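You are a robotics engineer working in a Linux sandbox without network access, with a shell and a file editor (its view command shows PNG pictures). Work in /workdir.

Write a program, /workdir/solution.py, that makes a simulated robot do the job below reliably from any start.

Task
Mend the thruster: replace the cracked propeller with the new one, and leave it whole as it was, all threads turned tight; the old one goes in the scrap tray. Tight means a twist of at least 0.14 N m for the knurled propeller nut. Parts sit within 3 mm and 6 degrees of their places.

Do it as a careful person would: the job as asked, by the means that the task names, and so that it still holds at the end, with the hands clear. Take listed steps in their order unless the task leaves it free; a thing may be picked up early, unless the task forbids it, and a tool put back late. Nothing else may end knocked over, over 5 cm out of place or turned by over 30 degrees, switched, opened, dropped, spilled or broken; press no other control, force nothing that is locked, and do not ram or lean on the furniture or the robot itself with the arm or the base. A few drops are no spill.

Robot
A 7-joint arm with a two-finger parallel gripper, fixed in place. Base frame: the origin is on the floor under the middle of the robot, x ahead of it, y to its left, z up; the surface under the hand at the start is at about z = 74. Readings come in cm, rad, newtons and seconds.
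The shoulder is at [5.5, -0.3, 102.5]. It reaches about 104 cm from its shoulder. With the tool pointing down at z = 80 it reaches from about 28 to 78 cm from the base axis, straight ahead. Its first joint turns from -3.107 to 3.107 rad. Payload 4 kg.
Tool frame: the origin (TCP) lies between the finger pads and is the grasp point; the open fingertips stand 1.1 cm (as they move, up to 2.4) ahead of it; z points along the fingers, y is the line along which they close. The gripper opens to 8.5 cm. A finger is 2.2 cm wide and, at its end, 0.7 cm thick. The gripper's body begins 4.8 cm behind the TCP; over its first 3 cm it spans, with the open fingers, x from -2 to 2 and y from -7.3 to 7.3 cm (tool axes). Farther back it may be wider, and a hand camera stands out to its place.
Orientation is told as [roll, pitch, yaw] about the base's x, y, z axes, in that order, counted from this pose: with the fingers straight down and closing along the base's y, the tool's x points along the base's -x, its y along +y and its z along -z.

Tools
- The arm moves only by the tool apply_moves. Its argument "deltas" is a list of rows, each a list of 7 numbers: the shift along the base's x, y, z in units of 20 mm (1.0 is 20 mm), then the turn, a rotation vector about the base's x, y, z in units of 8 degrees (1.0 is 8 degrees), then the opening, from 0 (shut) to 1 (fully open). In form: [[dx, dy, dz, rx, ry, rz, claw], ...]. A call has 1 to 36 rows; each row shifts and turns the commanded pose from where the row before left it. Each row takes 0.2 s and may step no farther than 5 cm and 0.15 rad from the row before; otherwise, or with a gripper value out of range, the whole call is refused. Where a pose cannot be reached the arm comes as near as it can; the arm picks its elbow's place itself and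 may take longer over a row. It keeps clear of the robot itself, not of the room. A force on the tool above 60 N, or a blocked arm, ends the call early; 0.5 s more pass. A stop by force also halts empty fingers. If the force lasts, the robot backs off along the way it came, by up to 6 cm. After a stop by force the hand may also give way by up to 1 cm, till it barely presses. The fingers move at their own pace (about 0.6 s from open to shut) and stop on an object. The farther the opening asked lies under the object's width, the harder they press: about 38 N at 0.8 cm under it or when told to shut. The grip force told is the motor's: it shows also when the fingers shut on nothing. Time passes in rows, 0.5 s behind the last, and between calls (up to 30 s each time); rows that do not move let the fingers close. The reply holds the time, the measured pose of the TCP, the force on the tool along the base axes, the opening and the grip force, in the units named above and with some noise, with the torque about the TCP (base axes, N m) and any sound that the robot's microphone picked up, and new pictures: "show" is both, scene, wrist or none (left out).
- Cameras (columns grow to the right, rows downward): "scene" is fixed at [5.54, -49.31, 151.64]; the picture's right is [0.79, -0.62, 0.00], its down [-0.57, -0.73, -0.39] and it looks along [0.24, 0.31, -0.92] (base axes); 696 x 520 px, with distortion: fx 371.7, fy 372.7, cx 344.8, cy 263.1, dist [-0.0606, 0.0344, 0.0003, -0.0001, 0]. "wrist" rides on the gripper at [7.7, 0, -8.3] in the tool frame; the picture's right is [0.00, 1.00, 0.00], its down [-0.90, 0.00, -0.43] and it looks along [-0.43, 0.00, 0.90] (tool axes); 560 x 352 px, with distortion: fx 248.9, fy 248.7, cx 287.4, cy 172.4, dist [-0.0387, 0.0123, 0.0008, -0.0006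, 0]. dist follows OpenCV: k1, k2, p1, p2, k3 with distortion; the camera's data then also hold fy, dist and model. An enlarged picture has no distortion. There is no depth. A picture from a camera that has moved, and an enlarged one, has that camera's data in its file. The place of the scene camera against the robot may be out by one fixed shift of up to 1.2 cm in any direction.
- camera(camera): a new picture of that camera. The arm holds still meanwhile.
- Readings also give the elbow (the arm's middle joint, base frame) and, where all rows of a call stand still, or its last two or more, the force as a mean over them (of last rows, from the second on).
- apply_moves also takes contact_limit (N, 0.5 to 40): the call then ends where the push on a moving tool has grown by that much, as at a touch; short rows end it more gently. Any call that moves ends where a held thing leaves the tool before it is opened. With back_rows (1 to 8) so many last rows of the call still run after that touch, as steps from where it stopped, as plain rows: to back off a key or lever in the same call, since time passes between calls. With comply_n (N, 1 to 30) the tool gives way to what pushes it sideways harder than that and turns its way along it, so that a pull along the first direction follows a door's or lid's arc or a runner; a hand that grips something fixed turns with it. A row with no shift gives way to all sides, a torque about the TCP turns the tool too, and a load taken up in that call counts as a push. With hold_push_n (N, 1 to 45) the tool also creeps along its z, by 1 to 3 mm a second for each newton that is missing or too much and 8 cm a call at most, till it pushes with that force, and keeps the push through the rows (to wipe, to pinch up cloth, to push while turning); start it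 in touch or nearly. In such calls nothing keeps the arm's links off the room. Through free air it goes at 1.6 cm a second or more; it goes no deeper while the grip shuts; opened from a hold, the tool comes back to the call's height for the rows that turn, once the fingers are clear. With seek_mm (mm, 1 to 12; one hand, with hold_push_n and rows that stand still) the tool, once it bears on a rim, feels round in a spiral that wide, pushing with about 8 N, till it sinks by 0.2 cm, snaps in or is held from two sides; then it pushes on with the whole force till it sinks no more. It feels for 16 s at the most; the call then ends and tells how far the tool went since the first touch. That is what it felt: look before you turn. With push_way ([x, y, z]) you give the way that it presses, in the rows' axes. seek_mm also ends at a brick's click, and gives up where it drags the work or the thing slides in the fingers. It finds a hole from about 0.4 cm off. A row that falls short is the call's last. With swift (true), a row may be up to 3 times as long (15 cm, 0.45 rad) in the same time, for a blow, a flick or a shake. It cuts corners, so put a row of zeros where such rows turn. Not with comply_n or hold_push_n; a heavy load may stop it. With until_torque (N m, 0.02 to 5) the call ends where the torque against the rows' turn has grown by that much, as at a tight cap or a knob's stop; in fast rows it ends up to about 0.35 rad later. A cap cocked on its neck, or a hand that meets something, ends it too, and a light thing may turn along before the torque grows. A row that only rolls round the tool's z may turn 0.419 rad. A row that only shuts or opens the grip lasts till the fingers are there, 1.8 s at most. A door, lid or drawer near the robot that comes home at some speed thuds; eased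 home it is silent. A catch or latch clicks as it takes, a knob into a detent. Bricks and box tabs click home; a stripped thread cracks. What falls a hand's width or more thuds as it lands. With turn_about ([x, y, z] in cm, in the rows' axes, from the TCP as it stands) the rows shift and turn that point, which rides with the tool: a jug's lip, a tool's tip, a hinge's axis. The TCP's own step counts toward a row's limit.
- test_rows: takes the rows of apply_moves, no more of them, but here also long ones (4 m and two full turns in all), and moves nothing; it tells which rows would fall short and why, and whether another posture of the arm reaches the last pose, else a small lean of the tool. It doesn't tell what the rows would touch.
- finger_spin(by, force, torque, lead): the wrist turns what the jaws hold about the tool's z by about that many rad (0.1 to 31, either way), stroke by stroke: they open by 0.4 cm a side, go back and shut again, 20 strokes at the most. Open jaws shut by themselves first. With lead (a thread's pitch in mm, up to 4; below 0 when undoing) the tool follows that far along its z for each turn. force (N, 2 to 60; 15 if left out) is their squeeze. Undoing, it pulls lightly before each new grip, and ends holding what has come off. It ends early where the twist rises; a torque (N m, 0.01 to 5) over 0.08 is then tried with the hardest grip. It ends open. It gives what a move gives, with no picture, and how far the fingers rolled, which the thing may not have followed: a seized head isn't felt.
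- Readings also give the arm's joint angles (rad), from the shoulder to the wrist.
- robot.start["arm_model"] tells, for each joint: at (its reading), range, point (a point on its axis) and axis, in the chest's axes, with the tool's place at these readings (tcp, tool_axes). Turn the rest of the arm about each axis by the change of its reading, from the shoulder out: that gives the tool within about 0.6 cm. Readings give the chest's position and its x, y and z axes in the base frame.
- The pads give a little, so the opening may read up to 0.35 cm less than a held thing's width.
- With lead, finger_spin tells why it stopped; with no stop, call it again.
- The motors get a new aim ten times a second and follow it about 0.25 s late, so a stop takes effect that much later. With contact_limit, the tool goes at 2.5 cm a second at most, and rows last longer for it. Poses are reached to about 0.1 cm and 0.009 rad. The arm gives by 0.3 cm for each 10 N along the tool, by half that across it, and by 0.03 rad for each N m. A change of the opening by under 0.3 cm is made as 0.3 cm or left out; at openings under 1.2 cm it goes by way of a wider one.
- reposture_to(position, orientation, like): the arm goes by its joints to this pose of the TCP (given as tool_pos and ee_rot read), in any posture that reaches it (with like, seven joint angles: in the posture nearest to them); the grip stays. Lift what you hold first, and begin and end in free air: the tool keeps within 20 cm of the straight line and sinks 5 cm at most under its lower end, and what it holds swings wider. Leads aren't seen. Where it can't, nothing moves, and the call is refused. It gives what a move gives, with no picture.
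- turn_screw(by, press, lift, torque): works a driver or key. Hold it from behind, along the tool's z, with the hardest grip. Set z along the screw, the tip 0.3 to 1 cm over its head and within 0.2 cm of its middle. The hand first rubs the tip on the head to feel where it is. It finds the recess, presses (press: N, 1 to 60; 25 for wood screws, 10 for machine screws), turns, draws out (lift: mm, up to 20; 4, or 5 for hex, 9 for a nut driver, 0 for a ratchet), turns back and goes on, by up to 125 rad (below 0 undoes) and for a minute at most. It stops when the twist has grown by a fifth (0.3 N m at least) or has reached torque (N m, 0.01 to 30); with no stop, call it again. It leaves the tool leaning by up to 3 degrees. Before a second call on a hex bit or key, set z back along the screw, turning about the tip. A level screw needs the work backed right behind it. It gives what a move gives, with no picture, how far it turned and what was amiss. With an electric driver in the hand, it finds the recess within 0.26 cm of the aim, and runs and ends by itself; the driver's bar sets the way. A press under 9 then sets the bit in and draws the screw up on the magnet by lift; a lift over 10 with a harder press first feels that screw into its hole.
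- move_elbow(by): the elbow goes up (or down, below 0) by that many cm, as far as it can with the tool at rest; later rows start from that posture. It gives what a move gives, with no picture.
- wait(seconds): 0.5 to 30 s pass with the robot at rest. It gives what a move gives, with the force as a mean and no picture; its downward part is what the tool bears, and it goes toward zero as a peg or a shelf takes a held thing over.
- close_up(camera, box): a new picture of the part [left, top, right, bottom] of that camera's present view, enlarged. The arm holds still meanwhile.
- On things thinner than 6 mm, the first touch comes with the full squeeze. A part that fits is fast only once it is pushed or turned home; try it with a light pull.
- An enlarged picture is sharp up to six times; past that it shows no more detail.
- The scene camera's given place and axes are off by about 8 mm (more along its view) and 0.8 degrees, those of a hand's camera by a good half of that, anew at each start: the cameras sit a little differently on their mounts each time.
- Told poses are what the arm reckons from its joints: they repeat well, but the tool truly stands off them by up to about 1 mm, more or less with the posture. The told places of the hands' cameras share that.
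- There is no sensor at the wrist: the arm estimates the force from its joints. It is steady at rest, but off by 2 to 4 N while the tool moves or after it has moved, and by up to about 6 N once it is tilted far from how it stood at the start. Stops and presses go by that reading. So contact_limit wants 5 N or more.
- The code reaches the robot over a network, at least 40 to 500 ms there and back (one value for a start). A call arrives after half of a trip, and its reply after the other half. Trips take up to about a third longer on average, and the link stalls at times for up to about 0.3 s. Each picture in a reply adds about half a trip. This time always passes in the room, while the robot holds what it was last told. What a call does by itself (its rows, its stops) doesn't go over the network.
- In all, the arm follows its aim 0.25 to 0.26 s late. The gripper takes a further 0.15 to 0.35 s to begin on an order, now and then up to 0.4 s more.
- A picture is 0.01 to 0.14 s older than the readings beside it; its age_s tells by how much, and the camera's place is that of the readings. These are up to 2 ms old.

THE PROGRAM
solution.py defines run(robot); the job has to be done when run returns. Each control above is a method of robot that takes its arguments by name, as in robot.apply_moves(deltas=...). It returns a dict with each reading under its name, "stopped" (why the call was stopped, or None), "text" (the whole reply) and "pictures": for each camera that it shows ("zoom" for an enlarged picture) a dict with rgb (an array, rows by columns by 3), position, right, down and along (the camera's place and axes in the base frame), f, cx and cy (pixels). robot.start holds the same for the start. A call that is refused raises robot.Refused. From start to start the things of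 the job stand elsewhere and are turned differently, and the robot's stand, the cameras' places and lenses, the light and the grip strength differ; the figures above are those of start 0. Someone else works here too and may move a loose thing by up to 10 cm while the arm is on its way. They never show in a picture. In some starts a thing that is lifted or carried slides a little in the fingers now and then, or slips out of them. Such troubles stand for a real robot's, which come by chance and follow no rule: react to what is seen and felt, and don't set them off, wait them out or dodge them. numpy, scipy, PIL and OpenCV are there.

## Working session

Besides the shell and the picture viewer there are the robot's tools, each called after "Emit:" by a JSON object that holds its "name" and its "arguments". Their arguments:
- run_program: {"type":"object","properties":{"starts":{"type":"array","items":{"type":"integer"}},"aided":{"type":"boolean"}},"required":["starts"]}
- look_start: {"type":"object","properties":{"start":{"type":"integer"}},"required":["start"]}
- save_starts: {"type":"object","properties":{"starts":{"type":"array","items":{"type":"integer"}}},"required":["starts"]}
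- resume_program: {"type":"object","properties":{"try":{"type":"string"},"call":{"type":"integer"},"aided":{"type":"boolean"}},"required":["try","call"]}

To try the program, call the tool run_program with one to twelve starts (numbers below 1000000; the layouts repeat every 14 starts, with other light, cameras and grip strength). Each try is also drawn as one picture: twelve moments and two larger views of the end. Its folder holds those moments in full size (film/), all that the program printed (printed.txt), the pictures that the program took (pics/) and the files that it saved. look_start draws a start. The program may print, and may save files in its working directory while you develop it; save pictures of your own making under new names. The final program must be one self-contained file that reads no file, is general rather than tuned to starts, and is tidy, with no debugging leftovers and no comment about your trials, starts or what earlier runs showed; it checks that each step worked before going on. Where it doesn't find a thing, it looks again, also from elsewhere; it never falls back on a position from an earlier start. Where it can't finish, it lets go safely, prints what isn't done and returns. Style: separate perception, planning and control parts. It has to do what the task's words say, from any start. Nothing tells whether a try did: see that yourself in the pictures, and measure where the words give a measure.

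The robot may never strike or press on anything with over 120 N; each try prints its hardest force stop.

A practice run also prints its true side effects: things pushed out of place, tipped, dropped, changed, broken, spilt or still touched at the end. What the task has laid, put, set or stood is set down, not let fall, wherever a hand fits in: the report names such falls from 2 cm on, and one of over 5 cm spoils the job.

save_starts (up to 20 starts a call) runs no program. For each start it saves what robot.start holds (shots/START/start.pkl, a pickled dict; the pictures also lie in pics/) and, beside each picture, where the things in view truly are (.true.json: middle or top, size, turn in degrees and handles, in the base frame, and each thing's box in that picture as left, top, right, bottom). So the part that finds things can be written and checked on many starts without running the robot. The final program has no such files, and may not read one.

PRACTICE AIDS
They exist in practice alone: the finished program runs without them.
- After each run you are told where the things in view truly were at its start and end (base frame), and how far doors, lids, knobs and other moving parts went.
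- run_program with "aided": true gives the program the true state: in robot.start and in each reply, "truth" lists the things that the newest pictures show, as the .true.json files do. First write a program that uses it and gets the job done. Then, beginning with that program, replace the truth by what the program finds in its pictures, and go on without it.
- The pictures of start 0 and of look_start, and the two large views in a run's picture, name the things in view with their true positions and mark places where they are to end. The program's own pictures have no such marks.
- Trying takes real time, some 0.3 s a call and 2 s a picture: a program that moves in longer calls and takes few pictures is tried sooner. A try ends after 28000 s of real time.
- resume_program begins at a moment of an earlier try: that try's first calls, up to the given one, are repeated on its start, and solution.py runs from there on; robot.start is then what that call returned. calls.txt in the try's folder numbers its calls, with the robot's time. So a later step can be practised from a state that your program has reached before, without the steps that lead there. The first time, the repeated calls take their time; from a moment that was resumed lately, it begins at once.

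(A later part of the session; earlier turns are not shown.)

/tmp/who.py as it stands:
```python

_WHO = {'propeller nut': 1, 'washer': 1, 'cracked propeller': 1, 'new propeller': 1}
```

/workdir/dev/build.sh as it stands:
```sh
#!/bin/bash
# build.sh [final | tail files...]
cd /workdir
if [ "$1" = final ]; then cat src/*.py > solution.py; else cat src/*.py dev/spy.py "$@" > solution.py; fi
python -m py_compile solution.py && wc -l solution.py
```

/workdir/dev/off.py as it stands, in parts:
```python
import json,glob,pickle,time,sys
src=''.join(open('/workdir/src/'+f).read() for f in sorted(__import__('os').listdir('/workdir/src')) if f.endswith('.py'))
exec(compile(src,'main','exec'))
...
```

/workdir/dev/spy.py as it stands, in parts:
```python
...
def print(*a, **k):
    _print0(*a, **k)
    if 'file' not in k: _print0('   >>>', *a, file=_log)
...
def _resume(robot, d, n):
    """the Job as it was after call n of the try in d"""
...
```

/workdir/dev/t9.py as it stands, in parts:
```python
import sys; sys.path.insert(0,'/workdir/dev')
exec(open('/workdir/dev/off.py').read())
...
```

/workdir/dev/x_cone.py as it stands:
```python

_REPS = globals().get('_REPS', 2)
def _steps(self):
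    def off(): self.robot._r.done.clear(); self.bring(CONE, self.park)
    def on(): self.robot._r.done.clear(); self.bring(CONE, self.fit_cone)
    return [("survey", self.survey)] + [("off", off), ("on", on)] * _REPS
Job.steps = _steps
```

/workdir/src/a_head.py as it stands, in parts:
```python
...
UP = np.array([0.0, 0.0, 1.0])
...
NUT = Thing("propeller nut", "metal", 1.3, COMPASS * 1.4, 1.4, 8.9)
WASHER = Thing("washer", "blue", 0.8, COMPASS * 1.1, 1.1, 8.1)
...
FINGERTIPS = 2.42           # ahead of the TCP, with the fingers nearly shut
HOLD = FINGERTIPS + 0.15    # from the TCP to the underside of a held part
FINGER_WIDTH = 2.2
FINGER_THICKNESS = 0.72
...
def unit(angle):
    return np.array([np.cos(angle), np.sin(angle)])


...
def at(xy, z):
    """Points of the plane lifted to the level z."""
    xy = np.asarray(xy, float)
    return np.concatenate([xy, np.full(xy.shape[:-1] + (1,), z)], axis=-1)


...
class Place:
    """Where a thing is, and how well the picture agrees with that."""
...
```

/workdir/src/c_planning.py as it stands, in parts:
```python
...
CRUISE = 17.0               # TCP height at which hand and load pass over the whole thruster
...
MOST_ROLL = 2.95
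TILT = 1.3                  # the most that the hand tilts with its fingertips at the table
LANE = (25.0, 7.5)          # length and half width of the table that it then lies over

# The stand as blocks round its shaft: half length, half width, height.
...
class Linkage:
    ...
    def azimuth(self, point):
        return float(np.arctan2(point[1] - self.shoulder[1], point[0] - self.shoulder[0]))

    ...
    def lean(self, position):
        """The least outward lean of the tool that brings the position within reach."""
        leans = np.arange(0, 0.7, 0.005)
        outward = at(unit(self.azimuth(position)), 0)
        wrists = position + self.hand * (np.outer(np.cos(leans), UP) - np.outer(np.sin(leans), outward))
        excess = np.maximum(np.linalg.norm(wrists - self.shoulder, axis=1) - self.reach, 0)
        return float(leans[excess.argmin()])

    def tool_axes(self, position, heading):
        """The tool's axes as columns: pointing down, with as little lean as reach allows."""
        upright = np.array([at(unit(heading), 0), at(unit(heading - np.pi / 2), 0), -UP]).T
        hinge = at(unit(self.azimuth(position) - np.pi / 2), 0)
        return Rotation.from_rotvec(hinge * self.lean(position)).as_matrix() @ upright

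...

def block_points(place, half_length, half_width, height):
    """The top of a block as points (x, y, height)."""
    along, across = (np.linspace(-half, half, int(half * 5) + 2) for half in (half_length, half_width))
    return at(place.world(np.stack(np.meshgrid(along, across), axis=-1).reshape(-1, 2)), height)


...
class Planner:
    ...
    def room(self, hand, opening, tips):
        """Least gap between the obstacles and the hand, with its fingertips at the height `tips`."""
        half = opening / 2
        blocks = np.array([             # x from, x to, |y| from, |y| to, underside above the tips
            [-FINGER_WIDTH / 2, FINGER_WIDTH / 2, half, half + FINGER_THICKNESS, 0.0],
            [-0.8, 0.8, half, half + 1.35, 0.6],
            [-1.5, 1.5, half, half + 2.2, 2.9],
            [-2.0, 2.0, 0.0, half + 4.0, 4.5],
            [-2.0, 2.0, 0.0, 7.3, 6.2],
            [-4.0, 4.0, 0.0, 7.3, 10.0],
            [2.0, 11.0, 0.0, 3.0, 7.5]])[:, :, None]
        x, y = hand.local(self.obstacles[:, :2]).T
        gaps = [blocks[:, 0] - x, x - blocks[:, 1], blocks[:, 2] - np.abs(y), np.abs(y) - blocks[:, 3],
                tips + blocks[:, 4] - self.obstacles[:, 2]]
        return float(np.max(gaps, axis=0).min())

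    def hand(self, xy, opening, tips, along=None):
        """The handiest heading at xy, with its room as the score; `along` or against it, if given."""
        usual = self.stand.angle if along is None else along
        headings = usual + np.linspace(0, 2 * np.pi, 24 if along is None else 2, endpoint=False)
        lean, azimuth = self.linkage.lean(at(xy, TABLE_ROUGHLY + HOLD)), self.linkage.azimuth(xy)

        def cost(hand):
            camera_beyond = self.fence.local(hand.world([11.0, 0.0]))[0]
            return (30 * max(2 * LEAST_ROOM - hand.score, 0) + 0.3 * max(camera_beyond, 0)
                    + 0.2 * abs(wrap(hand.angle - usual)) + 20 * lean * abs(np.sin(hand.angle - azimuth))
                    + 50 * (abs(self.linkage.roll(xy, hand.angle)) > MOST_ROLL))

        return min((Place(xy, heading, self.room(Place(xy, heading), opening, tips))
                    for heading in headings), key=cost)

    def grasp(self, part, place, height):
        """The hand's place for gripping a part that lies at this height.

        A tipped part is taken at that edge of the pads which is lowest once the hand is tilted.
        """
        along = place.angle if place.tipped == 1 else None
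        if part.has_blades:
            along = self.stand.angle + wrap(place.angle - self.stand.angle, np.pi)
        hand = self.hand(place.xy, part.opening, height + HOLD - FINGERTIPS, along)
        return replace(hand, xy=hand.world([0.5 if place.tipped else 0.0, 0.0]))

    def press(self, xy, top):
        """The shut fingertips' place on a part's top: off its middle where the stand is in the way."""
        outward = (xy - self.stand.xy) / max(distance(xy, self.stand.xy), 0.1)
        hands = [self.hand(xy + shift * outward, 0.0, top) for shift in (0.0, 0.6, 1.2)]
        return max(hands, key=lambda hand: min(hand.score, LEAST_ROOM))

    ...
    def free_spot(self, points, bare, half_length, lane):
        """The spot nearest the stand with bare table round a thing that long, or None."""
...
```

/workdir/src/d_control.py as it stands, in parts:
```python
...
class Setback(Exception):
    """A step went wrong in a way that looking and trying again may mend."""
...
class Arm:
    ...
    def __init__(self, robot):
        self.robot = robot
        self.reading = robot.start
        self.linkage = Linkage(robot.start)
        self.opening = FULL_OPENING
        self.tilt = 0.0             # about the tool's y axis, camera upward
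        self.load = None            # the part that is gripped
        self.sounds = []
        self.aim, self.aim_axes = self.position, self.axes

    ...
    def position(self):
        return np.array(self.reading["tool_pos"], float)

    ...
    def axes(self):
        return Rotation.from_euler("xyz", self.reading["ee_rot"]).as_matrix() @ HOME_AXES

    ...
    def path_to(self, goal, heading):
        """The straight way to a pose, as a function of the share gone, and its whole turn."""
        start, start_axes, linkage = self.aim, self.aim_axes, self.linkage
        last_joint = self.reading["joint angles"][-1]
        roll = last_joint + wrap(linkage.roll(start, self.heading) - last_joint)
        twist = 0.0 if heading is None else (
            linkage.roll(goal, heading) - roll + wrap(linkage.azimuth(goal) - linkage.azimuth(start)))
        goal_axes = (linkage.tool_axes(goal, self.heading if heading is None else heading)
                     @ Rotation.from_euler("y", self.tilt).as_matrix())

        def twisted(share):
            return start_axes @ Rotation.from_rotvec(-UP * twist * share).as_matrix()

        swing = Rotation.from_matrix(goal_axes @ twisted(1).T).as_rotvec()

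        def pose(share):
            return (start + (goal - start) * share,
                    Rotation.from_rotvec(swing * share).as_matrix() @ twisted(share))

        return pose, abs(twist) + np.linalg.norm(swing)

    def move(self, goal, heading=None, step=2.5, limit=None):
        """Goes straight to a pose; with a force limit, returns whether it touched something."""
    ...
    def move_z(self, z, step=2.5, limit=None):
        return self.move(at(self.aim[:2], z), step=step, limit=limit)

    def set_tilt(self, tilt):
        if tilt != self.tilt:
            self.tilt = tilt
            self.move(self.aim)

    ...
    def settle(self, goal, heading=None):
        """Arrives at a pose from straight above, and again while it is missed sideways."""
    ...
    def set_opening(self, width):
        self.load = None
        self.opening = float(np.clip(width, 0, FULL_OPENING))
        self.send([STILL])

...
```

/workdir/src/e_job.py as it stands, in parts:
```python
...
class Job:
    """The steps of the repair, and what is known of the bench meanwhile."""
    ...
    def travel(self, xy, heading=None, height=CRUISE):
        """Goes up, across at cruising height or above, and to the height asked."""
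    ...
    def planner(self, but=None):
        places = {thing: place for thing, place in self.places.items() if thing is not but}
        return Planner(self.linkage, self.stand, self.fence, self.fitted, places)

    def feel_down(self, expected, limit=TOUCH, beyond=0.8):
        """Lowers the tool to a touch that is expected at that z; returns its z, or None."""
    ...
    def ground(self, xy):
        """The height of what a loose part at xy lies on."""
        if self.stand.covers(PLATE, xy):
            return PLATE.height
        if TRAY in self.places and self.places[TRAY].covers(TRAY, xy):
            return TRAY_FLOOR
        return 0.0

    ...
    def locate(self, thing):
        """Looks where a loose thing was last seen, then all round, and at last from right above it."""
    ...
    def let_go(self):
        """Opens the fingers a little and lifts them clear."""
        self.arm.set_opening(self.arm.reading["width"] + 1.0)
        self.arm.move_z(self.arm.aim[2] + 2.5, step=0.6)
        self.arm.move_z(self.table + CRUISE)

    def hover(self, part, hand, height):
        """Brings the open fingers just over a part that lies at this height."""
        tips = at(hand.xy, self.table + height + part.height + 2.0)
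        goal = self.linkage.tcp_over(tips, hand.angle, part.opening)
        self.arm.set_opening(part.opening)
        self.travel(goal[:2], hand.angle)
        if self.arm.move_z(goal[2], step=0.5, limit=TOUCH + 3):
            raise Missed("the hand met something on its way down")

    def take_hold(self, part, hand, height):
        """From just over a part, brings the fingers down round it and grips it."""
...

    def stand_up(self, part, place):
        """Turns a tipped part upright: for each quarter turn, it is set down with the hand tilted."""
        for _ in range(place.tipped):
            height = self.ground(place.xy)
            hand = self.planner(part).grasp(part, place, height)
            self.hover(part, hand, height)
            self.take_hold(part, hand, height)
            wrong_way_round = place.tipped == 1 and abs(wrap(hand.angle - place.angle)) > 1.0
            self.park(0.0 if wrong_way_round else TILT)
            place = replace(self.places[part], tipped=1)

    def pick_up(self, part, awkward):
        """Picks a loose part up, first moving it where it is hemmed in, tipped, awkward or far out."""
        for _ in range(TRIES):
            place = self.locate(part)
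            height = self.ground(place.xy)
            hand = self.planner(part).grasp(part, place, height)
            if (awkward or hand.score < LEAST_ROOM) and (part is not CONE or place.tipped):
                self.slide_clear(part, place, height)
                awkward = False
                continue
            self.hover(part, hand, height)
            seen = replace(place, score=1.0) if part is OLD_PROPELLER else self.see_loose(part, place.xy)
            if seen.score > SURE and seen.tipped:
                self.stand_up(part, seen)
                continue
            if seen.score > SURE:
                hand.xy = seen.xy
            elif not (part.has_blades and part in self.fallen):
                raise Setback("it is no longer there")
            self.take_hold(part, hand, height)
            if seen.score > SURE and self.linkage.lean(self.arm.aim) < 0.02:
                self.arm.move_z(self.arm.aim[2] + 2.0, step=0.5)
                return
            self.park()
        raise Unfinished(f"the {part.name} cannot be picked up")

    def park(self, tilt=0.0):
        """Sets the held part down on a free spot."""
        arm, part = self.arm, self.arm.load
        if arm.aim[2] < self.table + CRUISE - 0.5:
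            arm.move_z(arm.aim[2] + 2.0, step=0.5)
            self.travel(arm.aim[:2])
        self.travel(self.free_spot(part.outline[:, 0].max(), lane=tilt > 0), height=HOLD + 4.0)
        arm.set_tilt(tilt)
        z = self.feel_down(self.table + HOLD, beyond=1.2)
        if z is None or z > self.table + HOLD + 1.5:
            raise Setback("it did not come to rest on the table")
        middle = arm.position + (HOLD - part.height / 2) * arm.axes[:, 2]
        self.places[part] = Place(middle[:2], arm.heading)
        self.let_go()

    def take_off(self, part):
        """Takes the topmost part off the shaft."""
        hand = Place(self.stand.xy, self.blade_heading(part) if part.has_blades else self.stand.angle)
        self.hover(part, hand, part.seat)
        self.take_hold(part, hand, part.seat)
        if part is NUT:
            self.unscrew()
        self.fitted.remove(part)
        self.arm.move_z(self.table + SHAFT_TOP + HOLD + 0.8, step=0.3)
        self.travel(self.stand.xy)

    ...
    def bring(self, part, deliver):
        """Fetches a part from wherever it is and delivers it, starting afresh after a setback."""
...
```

View /workdir/runs/027_start206/film.png

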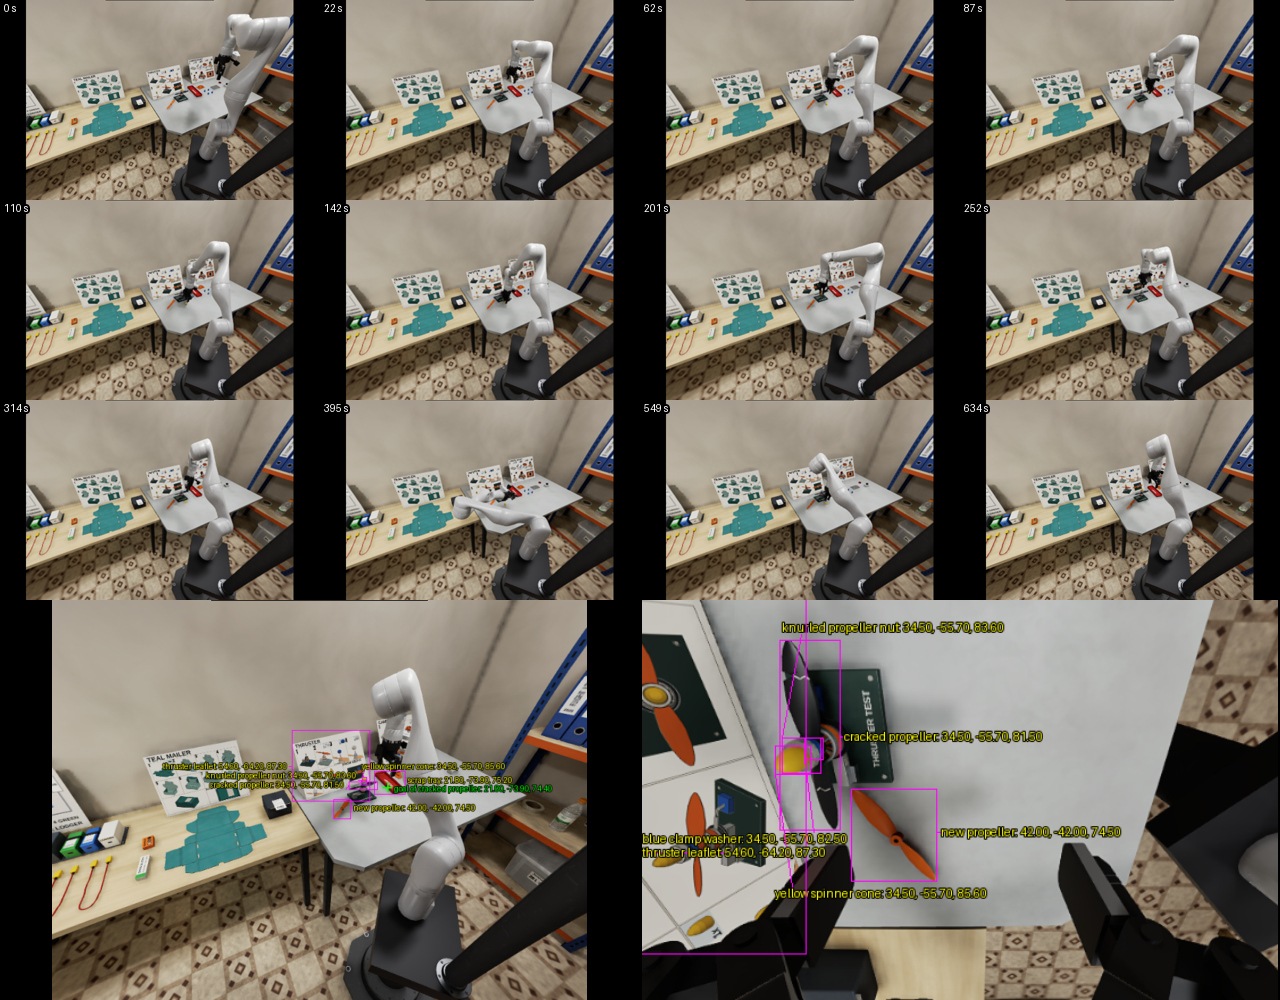

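```bash
cd /workdir && cat > dev/x_tilt.py <<'P'

def run(robot):
    j = _resume(robot, '/workdir/runs/027_start206', 151); arm = j.arm
    arm.set_opening(2.0)
    spot = j.free_spot(0.0, lane=True) + 4 * unit(j.fence.angle + np.pi)
    for tilt in (0.0, -0.2, -0.4, -0.55, -0.7, 0.9, 1.05, 1.15, 1.22, 1.3, 1.37):
        arm.set_tilt(0) if False else None
        arm.move(at(spot, j.table + 7), j.stand.angle); arm.set_tilt(tilt)
        arm.move_z(j.table + 4.5, step=0.35, limit=7); t0 = np.array(arm.reading['wrist_torque'])
        arm.move_z(j.table + 1.0, step=0.12, limit=5)
        dt = (np.array(arm.reading['wrist_torque']) - t0) @ arm.axes[:, 1]
        print(tilt, 'h', round(arm.position[2] - j.table, 2), 'tip model', round(2.42 * np.cos(tilt) + 1.1 * abs(np.sin(tilt)), 2), 'dtorque', round(dt, 2), 'elbow', arm.reading['elbow'], np.round(arm.reading['joint angles'], 2))
        arm.move_z(j.table + 7)
    print(robot.move_elbow(by=30)['elbow'], robot.wait(seconds=0.5)['joint angles'])
    arm.reading = robot.wait(seconds=0.5); arm.aim, arm.aim_axes = arm.position, arm.axes
    j.travel(spot); print(arm.reading['elbow'], arm.reading['joint angles'])
P
dev/build.sh dev/x_tilt.py; grep -n "^15[01] \|^14[89] " runs/027_start206/calls.txt; sed -n 148,156p runs/027_start206/calls.txt
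```

```text
1420 solution.py
148:148 224.2 s apply_moves
149:149 225.8 s apply_moves
150:150 228.9 s apply_moves
151:151 229.9 s apply_moves
148 224.2 s apply_moves
149 225.8 s apply_moves
150 228.9 s apply_moves
151 229.9 s apply_moves
152 231.5 s apply_moves
153 231.6 s camera
154 231.8 s close_up
155 233.3 s apply_moves
156 234.3 s apply_moves
```

Emit:
{"name": "resume_program", "arguments": {"try": "027_start206", "call": 153, "aided": true}}

```text
start 206: the program ran to its end; ended at 352 s after 62 calls; force stops 0; side effects: none; picture: runs/028_start206/film.png
truly, at the start (base frame, cm): new propeller middle [42.0, -42.0, 74.5], turned -103.0 degrees; blue clamp washer middle [34.5, -55.7, 82.5], turned -135.0 degrees; knurled propeller nut middle [34.5, -55.7, 83.6], turned -135.0 degrees; yellow spinner cone middle [34.5, -55.7, 85.6], turned -135.0 degrees; cracked propeller middle [34.5, -55.7, 81.5], turned -135.0 degrees; scrap tray top [21.8, -73.9, 74.4], turned -51.0 degrees
truly, at the end (base frame, cm): new propeller middle [42.0, -42.0, 74.5], turned -103.0 degrees; knurled propeller nut middle [34.5, -55.7, 83.6], turned -135.0 degrees; yellow spinner cone middle [23.7, -40.5, 75.3], turned 63.0 degrees; cracked propeller middle [34.5, -55.7, 81.5], turned -135.0 degrees; scrap tray middle [21.8, -73.9, 75.2], turned -51.0 degrees
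0.0 h 2.43 tip model 2.42 dtorque -0.09 elbow [19.8, -20.6, 136.52] [-0.96  0.63  0.17  2.14 -0.25  0.39 -1.03]
-0.2 h 2.59 tip model 2.59 dtorque 0.06 elbow [14.7, -24.39, 135.69] [-1.21  0.66  0.04  2.06 -0.4   0.54 -0.76]
-0.4 h 2.61 tip model 2.66 dtorque -0.06 elbow [11.01, -27.81, 133.69] [-1.37  0.74 -0.01  1.97 -0.5   0.72 -0.57]
-0.55 h 2.58 tip model 2.64 dtorque -0.21 elbow [8.8, -30.41, 131.4] [-1.46  0.81 -0.03  1.88 -0.54  0.87 -0.48]
-0.7 h 2.49 tip model 2.56 dtorque -0.01 elbow [6.61, -33.01, 128.6] [-1.54  0.9  -0.04  1.8  -0.57  1.02 -0.41]
0.9 h 2.35 tip model 2.37 dtorque 0.11 elbow [44.8, 7.28, 117.21] [ 0.21  1.2   0.92  2.11 -0.01  0.45 -1.92]
1.05 h 2.16 tip model 2.16 dtorque 0.22 elbow [45.7, 11.22, 110.9] [ 0.3   1.36  0.95  2.05 -0.04  0.55 -1.99]
1.15 h 2.0 tip model 1.99 dtorque 0.0 elbow [45.7, 13.5, 106.59] [ 0.35  1.46  0.96  2.   -0.05  0.61 -2.02]
1.22 h 2.1 tip model 1.86 dtorque -0.01 elbow [45.4, 14.59, 104.09] [ 0.38  1.52  0.98  1.98 -0.06  0.66 -2.04]
1.3 h 2.86 tip model 1.71 dtorque -0.01 elbow [45.0, 15.8, 101.5] [ 0.4   1.58  1.    1.94 -0.06  0.73 -2.05]
1.37 h 3.59 tip model 1.56 dtorque -0.52 elbow [44.41, 16.81, 99.01] [ 0.43  1.64  1.02  1.91 -0.06  0.79 -2.07]
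[44.41, -6.98, 118.29] [-0.166, 1.183, 0.145, 1.936, 0.984, 1.274, -3.049]
[10.11, -12.22, 142.49] [-1.204, 0.314, -0.141, 1.976, 0.052, 0.857, -1.319]
```

```bash
cd /workdir && cat > dev/sub.py <<'P'
def sub(f, a, b):
    p='/workdir/src/'+f; s=open(p).read(); assert s.count(a)==1, (f,a,s.count(a)); open(p,'w').write(s.replace(a,b))
def between(f, a, b, new):
    p='/workdir/src/'+f; s=open(p).read(); i=s.index(a); j=s.index(b,i); open(p,'w').write(s[:i]+new+s[j:])
A='a_head.py'; B='b_perception.py'; C='c_planning.py'; D='d_control.py'; E='e_job.py'
P
python - <<'P'
import sys; sys.path.insert(0,'/workdir/dev')
from sub import *
sub(C,'''TILT = 1.3                  # the most that the hand tilts with its fingertips at the table
LANE = (25.0, 7.5)          # length and half width of the table that it then lies over
''','''QUARTER_TURN = (-0.25, 1.2)  # the hand's tilts before and after; more, and its body meets the table
LANE = (25.0, 7.5)          # length and half width of the strip that the tilted hand lies over
''')
between(C,'    def tool_axes(','def block_points','''    def tool_axes(self, position, heading, tilt=0.0):
        """The tool's axes as columns: pointing down, with as little lean as reach allows.

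        A tilt turns it from there about its y axis, the camera going up.
        """
        upright = np.array([at(unit(heading), 0), at(unit(heading - np.pi / 2), 0), -UP]).T
        hinge = at(unit(self.azimuth(position) - np.pi / 2), 0)
        return (Rotation.from_rotvec(hinge * self.lean(position)).as_matrix() @ upright
                @ Rotation.from_euler("y", tilt).as_matrix())

    def tcp_over(self, tips, heading, opening, tilt=0.0):
        """The TCP that puts the fingertips round this point and none of their corners lower."""
        axes = self.tool_axes(tips + FINGERTIPS * UP, heading, tilt)
        sag = np.abs(axes[2, :2]) @ [FINGER_WIDTH / 2, opening / 2 + FINGER_THICKNESS]
        return tips - FINGERTIPS * axes[:, 2] + sag * UP


''')
sub(C,'''            [-4.0, 4.0, 0.0, 7.3, 10.0],
''','''            [-4.0, 4.0, 0.0, 7.3, 10.0],
            [-5.5, 5.5, 0.0, 7.3, 11.2],
''')
between(C,'    def grasp(','    def press(','''    def grasp(self, part, place, height):
        """The hand's place for gripping a part that lies at this height."""
        return self.hand(place.xy, part.opening, height + HOLD - FINGERTIPS,
                         place.angle if part.has_blades or place.tipped == 1 else None)

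''')
between(C,'    def hand(self','        lean, azimuth','''    def hand(self, xy, opening, tips, along=None):
        """The handiest heading at xy (along a line, if given), with its room as the score."""
        usual = self.stand.angle
        headings = usual + np.arange(24) * np.pi / 12 if along is None else (along, along + np.pi)
''')
sub(D,'''        goal_axes = (linkage.tool_axes(goal, self.heading if heading is None else heading)
                     @ Rotation.from_euler("y", self.tilt).as_matrix())
''','''        goal_axes = linkage.tool_axes(goal, self.heading if heading is None else heading, self.tilt)
''')
sub(D,'''        self.tilt = 0.0             # about the tool's y axis, camera upward
''','''        self.tilt = 0.0
''')
sub(E,'''        self.arm.move_z(self.arm.aim[2] + 2.5, step=0.6)
        self.arm.move_z(self.table + CRUISE)
''','''        self.arm.move_z(self.arm.aim[2] + 2.5, step=0.6)
''')
sub(E,'''        goal = self.linkage.tcp_over(tips, hand.angle, part.opening)
        arm.settle(''','''        goal = self.linkage.tcp_over(tips, hand.angle, part.opening, arm.tilt)
        arm.settle(''')
between(E,'    def stand_up(','    def pick_up(','''    def stand_up(self, part, place):
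        """Takes a tipped part to a free lane, and there turns it upright by quarter turns."""
        arm, height = self.arm, self.ground(place.xy)
        hand = self.planner(part).grasp(part, place, height)
        self.hover(part, hand, height)
        self.take_hold(part, hand, height)
        self.park(self.stand.angle + (place.tipped == 1) * (hand.angle - place.angle), lane=True)
        for _ in range(place.tipped):
            arm.set_tilt(QUARTER_TURN[0])
            self.take_hold(part, Place(self.places[part].xy, self.stand.angle), 0.0)
            arm.move_z(arm.aim[2] + 2.0, step=0.5)
            arm.set_tilt(QUARTER_TURN[1])
            self.set_down()

''')
between(E,'    def park(','    def take_off(','''    def park(self, heading=None, lane=False):
        """Sets the held part down on a free spot."""
        arm = self.arm
        if arm.aim[2] < self.table + CRUISE - 0.5:
            arm.move_z(arm.aim[2] + 2.0, step=0.5)
            self.travel(arm.aim[:2])
        self.travel(self.free_spot(arm.load.outline[:, 0].max(), lane), heading, HOLD + 4.0)
        self.set_down()

    def set_down(self):
        arm = self.arm
        z = self.feel_down(self.table + HOLD, beyond=1.0)
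        if z is None or z > self.table + HOLD + 1.5:
            raise Setback("it did not come to rest on the table")
        self.places[arm.load] = Place((arm.position + FINGERTIPS * arm.axes[:, 2])[:2], arm.heading)
        self.let_go()

''')
P
grep -n "def stand_up" -A16 src/e_job.py | head -5; dev/build.sh dev/x_drop.py dev/x_cone.py
```

```text
272:    def stand_up(self, part, place):
273-        """Takes a tipped part to a free lane, and there turns it upright by quarter turns."""
274-        arm, height = self.arm, self.ground(place.xy)
275-        hand = self.planner(part).grasp(part, place, height)
276-        self.hover(part, hand, height)
1445 solution.py
```

```bash
cd /workdir && cat > dev/x_flip.py <<'P'

def _steps(self):
    def tip(part, turns):
        def step():
            p = self.locate(part)
            self.stand_up(part, replace(p, tipped=turns, angle=self.stand.angle)); self.fallen.add(part)
            self.bring(part, self.park)
        return step
    s = _steps0(self)
    return s[:4] + [('nut flip', tip(NUT, 2)), ('washer flip', tip(WASHER, 2)), ('washer edge', tip(WASHER, 1))] + s[4:]
_steps0 = Job.steps
Job.steps = _steps
P
echo "
_WHO = {'spinner cone': 1}" > /tmp/who.py
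dev/build.sh /tmp/who.py dev/x_drop.py dev/x_flip.py
cat > dev/tilts.py <<'P'
import re,sys,glob
for d in sorted(glob.glob(f'/workdir/runs/{sys.argv[1]}_start*')):
    L=open(d+'/log.txt').read().split('\n'); out=[]; last={}
    for l in L:
        m=re.search(r'TRUE .* (nut|washer|cone) \[.*?, ([\d.]+)\] \S+ (\d+)',l)
        if m:
            t=int(round(int(m.group(3))/30)*30)
            if last.get(m.group(1),0)!=t: out.append(f'{m.group(1)}:{m.group(3)}')
            last[m.group(1)]=t
        if 'set_tilt<stand_up' in l and re.search(r'\] \[-?[\d.]+, 1\.[12]',l): out.append('Q')
        m=re.search(r'feel_down<set_down.*5.0\} t [\d.]+ \[.*?, ([\d.]+)\] \[-?[\d.]+, 1\.[12]',l)
        if m: out.append(f'({float(m.group(1))-74:.2f})')
        if '>>> Done' in l: out.append('|')
        elif '>>> The' in l: out.append('!')
    print(d.split('/')[-1],' '.join(out))
P
```

```text
1452 solution.py
```

Emit:
{"name": "run_program", "arguments": {"starts": [8,9,10,11], "aided": true}}

```text
start 8: the program ran to its end; ended at 1694 s after 661 calls; force stops 0; side effects: none; picture: runs/029_start8/film.png
truly, at the start (base frame, cm): new propeller middle [43.8, -30.8, 74.5], turned -117.0 degrees; blue clamp washer middle [34.5, -55.7, 82.5], turned -135.0 degrees; knurled propeller nut middle [34.5, -55.7, 83.6], turned -135.0 degrees; yellow spinner cone middle [34.5, -55.7, 85.6], turned -135.0 degrees; cracked propeller middle [34.5, -55.7, 81.5], turned -135.0 degrees; scrap tray top [17.2, -72.5, 74.4], turned -41.0 degrees; blue rubber damper middle [5.9, -74.5, 75.3], turned -135.0 degrees; scrap tray middle [17.2, -72.5, 75.2], turned -41.0 degrees
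truly, at the end (base frame, cm): new propeller middle [34.5, -55.7, 81.5], turned -135.0 degrees; blue clamp washer middle [34.5, -55.7, 82.5], turned 23.0 degrees; knurled propeller nut middle [34.5, -55.7, 83.6], turned 68.0 degrees; yellow spinner cone middle [34.5, -55.7, 85.6], turned -54.0 degrees; cracked propeller middle [17.1, -72.5, 74.9], turned -41.0 degrees; scrap tray top [17.2, -72.5, 74.4], turned -41.0 degrees; scrap tray middle [17.2, -72.5, 75.2], turned -41.0 degrees; thruster leaflet middle [57.4, -66.2, 87.3], turned -150.0 degrees; blue rubber damper middle [5.9, -74.5, 75.3], turned -135.0 degrees; blue rubber damper middle [10.1, -78.7, 75.3], turned -135.0 degrees
truly, parts that move: teal mailer right inner wall turns from 90 (shut) to 0 (open) degrees: 0 at the start, 0 to 0 on the way, 0 at the end; teal mailer right wall top turns from 90 (shut) to 0 (open) degrees: 0 at the start, 0 to 0 on the way, 0 at the end; teal mailer right front ear turns from 90 (shut) to 0 (open) degrees: -0 at the start, -0 to -0 on the way, -0 at the end; teal mailer right outer wall turns from 90 (shut) to 0 (open) degrees: -0 at the start, -0 to -0 on the way, -0 at the end; teal mailer right back ear turns from 90 (shut) to 0 (open) degrees: 0 at the start, 0 to 0 on the way, 0 at the end
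Done: find the thruster
INJECT spinner cone at [  0.7 -11.2] 16.9
The spinner cone: it left the fingers; looking again
Done: take the cone off
Done: unscrew the nut
Done: take the washer off
Done: nut flip
The washer: it is no longer there; looking again
Done: washer flip
Done: washer edge
Done: scrap the cracked propeller
Done: fit the new propeller
Done: put the washer back
Done: tighten the nut
INJECT spinner cone at [  0.4 -11.2] 10.1
The spinner cone: it left the fingers; looking again
Done: put the cone back

start 9: the program ran to its end; ended at 632 s after 256 calls; force stops 0; side effects: none; picture: runs/029_start9/film.png
truly, at the start (base frame, cm): new propeller middle [32.4, -40.1, 74.5], turned 41.0 degrees; blue clamp washer middle [27.4, -62.8, 82.5], turned -135.0 degrees; knurled propeller nut middle [27.4, -62.8, 83.6], turned -135.0 degrees; yellow spinner cone middle [27.4, -62.8, 85.6], turned -135.0 degrees; cracked propeller middle [27.4, -62.8, 81.5], turned -135.0 degrees; scrap tray top [17.8, -71.6, 74.4], turned -33.0 degrees
truly, at the end (base frame, cm): new propeller middle [32.4, -40.1, 74.5], turned 41.0 degrees; blue clamp washer middle [22.9, -52.1, 74.4], turned -126.0 degrees; knurled propeller nut middle [15.3, -55.4, 74.6], turned 69.0 degrees; yellow spinner cone middle [20.3, -54.2, 75.3], turned -90.0 degrees; cracked propeller middle [27.5, -62.8, 81.5], turned -135.0 degrees; scrap tray top [17.8, -71.6, 74.4], turned -33.0 degrees; scrap tray middle [17.8, -71.6, 75.2], turned -33.0 degrees; thruster leaflet middle [50.7, -78.1, 87.3], turned -141.0 degrees
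Done: find the thruster
INJECT spinner cone at [  1.1 -11.2] 16.9
The spinner cone: it left the fingers; looking again
Done: take the cone off
Done: unscrew the nut
Done: take the washer off
Done: nut flip
Stopped: the fingers did not close on it. Not done: washer flip, washer edge, scrap the cracked propeller, fit the new propeller, put the washer back, tighten the nut, put the cone back.

start 10: the program ran to its end; ended at 160 s after 112 calls; force stops 0; side effects: thrust cone is still touched; picture: runs/029_start10/film.png
truly, at the start (base frame, cm): new propeller middle [42.0, -42.0, 74.5], turned -103.0 degrees; blue clamp washer middle [34.5, -55.7, 82.5], turned -135.0 degrees; knurled propeller nut middle [34.5, -55.7, 83.6], turned -135.0 degrees; yellow spinner cone middle [34.5, -55.7, 85.6], turned -135.0 degrees; cracked propeller middle [34.5, -55.7, 81.5], turned -135.0 degrees; scrap tray top [21.8, -73.9, 74.4], turned -51.0 degrees
truly, at the end (base frame, cm): new propeller middle [42.0, -42.0, 74.5], turned -103.0 degrees; blue clamp washer middle [34.5, -55.7, 82.5], turned -135.0 degrees; knurled propeller nut middle [34.5, -55.7, 83.6], turned -135.0 degrees; yellow spinner cone middle [26.4, -47.9, 75.3], turned -135.0 degrees; cracked propeller middle [34.5, -55.7, 81.5], turned -135.0 degrees; scrap tray middle [21.8, -73.9, 75.2], turned -51.0 degrees; thruster leaflet middle [54.6, -64.2, 87.3], turned -132.0 degrees; blue rubber damper middle [5.9, -74.5, 75.3], turned -135.0 degrees; blue rubber damper middle [10.1, -78.7, 75.3], turned -135.0 degrees; blue rubber damper middle [1.6, -78.7, 75.3], turned -135.0 degrees; orange camera cradle middle [15.4, -86.8, 74.7], turned -129.0 degrees; blue rubber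 damper middle [5.9, -82.9, 75.3], turned -135.0 degrees
Done: find the thruster
INJECT spinner cone at [-0. -0.] 14.6
The spinner cone: the arm was stopped on its way; looking again
The spinner cone: it did not come to rest on the table; looking again
The spinner cone: it did not come to rest on the table; looking again
The spinner cone: it did not come to rest on the table; looking again
The spinner cone: it did not come to rest on the table; looking again
The spinner cone: it did not come to rest on the table; looking again
The spinner cone: it did not come to rest on the table; looking again
The spinner cone: it did not come to rest on the table; looking again
Stopped: the spinner cone could not be brought to its place. Not done: take the cone off, unscrew the nut, take the washer off, nut flip, washer flip, washer edge, scrap the cracked propeller, fit the new propeller, put the washer back, tighten the nut, put the cone back.
The hand could not withdraw: it did not come to rest on the table

start 11: the program ran to its end; ended at 1585 s after 731 calls; force stops 0; side effects: none; picture: runs/029_start11/film.png
truly, at the start (base frame, cm): new propeller middle [56.4, 1.0, 74.5], turned -176.0 degrees; blue clamp washer middle [58.8, -10.0, 82.5], turned -90.0 degrees; knurled propeller nut middle [58.8, -10.0, 83.6], turned -90.0 degrees; yellow spinner cone middle [58.8, -10.0, 85.6], turned -90.0 degrees; cracked propeller middle [58.8, -10.0, 81.5], turned -90.0 degrees; scrap tray top [51.4, -22.5, 74.4], turned -30.0 degrees
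truly, at the end (base frame, cm): new propeller middle [58.8, -10.0, 81.5], turned 89.0 degrees; blue clamp washer middle [58.8, -10.0, 82.5], turned 113.0 degrees; knurled propeller nut middle [58.8, -10.0, 83.6], turned -113.0 degrees; yellow spinner cone middle [58.8, -10.0, 85.6], turned 14.0 degrees; cracked propeller middle [51.4, -22.7, 74.9], turned -30.0 degrees; scrap tray top [51.4, -22.5, 74.4], turned -30.0 degrees; scrap tray middle [51.4, -22.5, 75.2], turned -30.0 degrees; blue rubber damper middle [51.8, -43.5, 75.3], turned -90.0 degrees; blue rubber damper middle [57.8, -43.5, 75.3], turned -90.0 degrees; thruster leaflet middle [85.6, 0.6, 87.3], turned -91.0 degrees
Done: find the thruster
INJECT spinner cone at [ -1.  -11.3] 17.0
The spinner cone: it left the fingers; looking again
Done: take the cone off
Done: unscrew the nut
Done: take the washer off
Done: nut flip
Done: washer flip
Done: washer edge
Done: scrap the cracked propeller
Done: fit the new propeller
Done: put the washer back
Done: tighten the nut
INJECT spinner cone at [-0.  -4.5] 17.0
The spinner cone: it left the fingers; looking again
The spinner cone: the fingers did not close on it; looking again
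Done: put the cone back
```

```bash
cd /workdir && python dev/tilts.py 029
```

```text
029_start10 | ! ! ! ! ! ! ! ! !
029_start11 | ! | | | Q (2.36) Q (2.83) (2.81) nut:161 Q (1.94) Q (1.96) nut:0 | Q (2.24) Q (1.92) washer:180 Q (2.11) Q (1.96) washer:0 | Q (2.12) washer:90 Q (1.92) washer:0 | | | | | ! ! cone:99 Q (2.12) cone:0 |
029_start8 | ! | | | Q (2.18) Q (2.00) nut:180 Q (2.20) Q (1.91) nut:0 | Q (2.04) Q (1.91) washer:180 Q (2.08) Q (1.92) washer:0 ! | Q (1.93) washer:90 Q (1.90) washer:0 | | | | | ! |
029_start9 | ! | | | Q (2.22) Q (1.97) nut:180 Q (2.22) Q (1.90) nut:0 |
```

```bash
cd /workdir; ls; wc -l src/*; cat dev/build.sh; ls runs | tail -20
```

```text
__pycache__
dev
pics
runs
shots
solution.py
src
start0
  142 src/a_head.py
  294 src/b_perception.py
  170 src/c_planning.py
  202 src/d_control.py
  524 src/e_job.py
 1332 total
#!/bin/bash
# build.sh [final | tail files...]
cd /workdir
if [ "$1" = final ]; then cat src/*.py > solution.py; else cat src/*.py dev/spy.py "$@" > solution.py; fi
python -m py_compile solution.py && wc -l solution.py
025_start207
025_start208
025_start209
025_start210
025_start211
026_start0
026_start1
026_start2
026_start3
026_start4
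026_start5
026_start6
026_start7
027_start206
027_start3
028_start206
029_start10
029_start11
029_start8
029_start9
```

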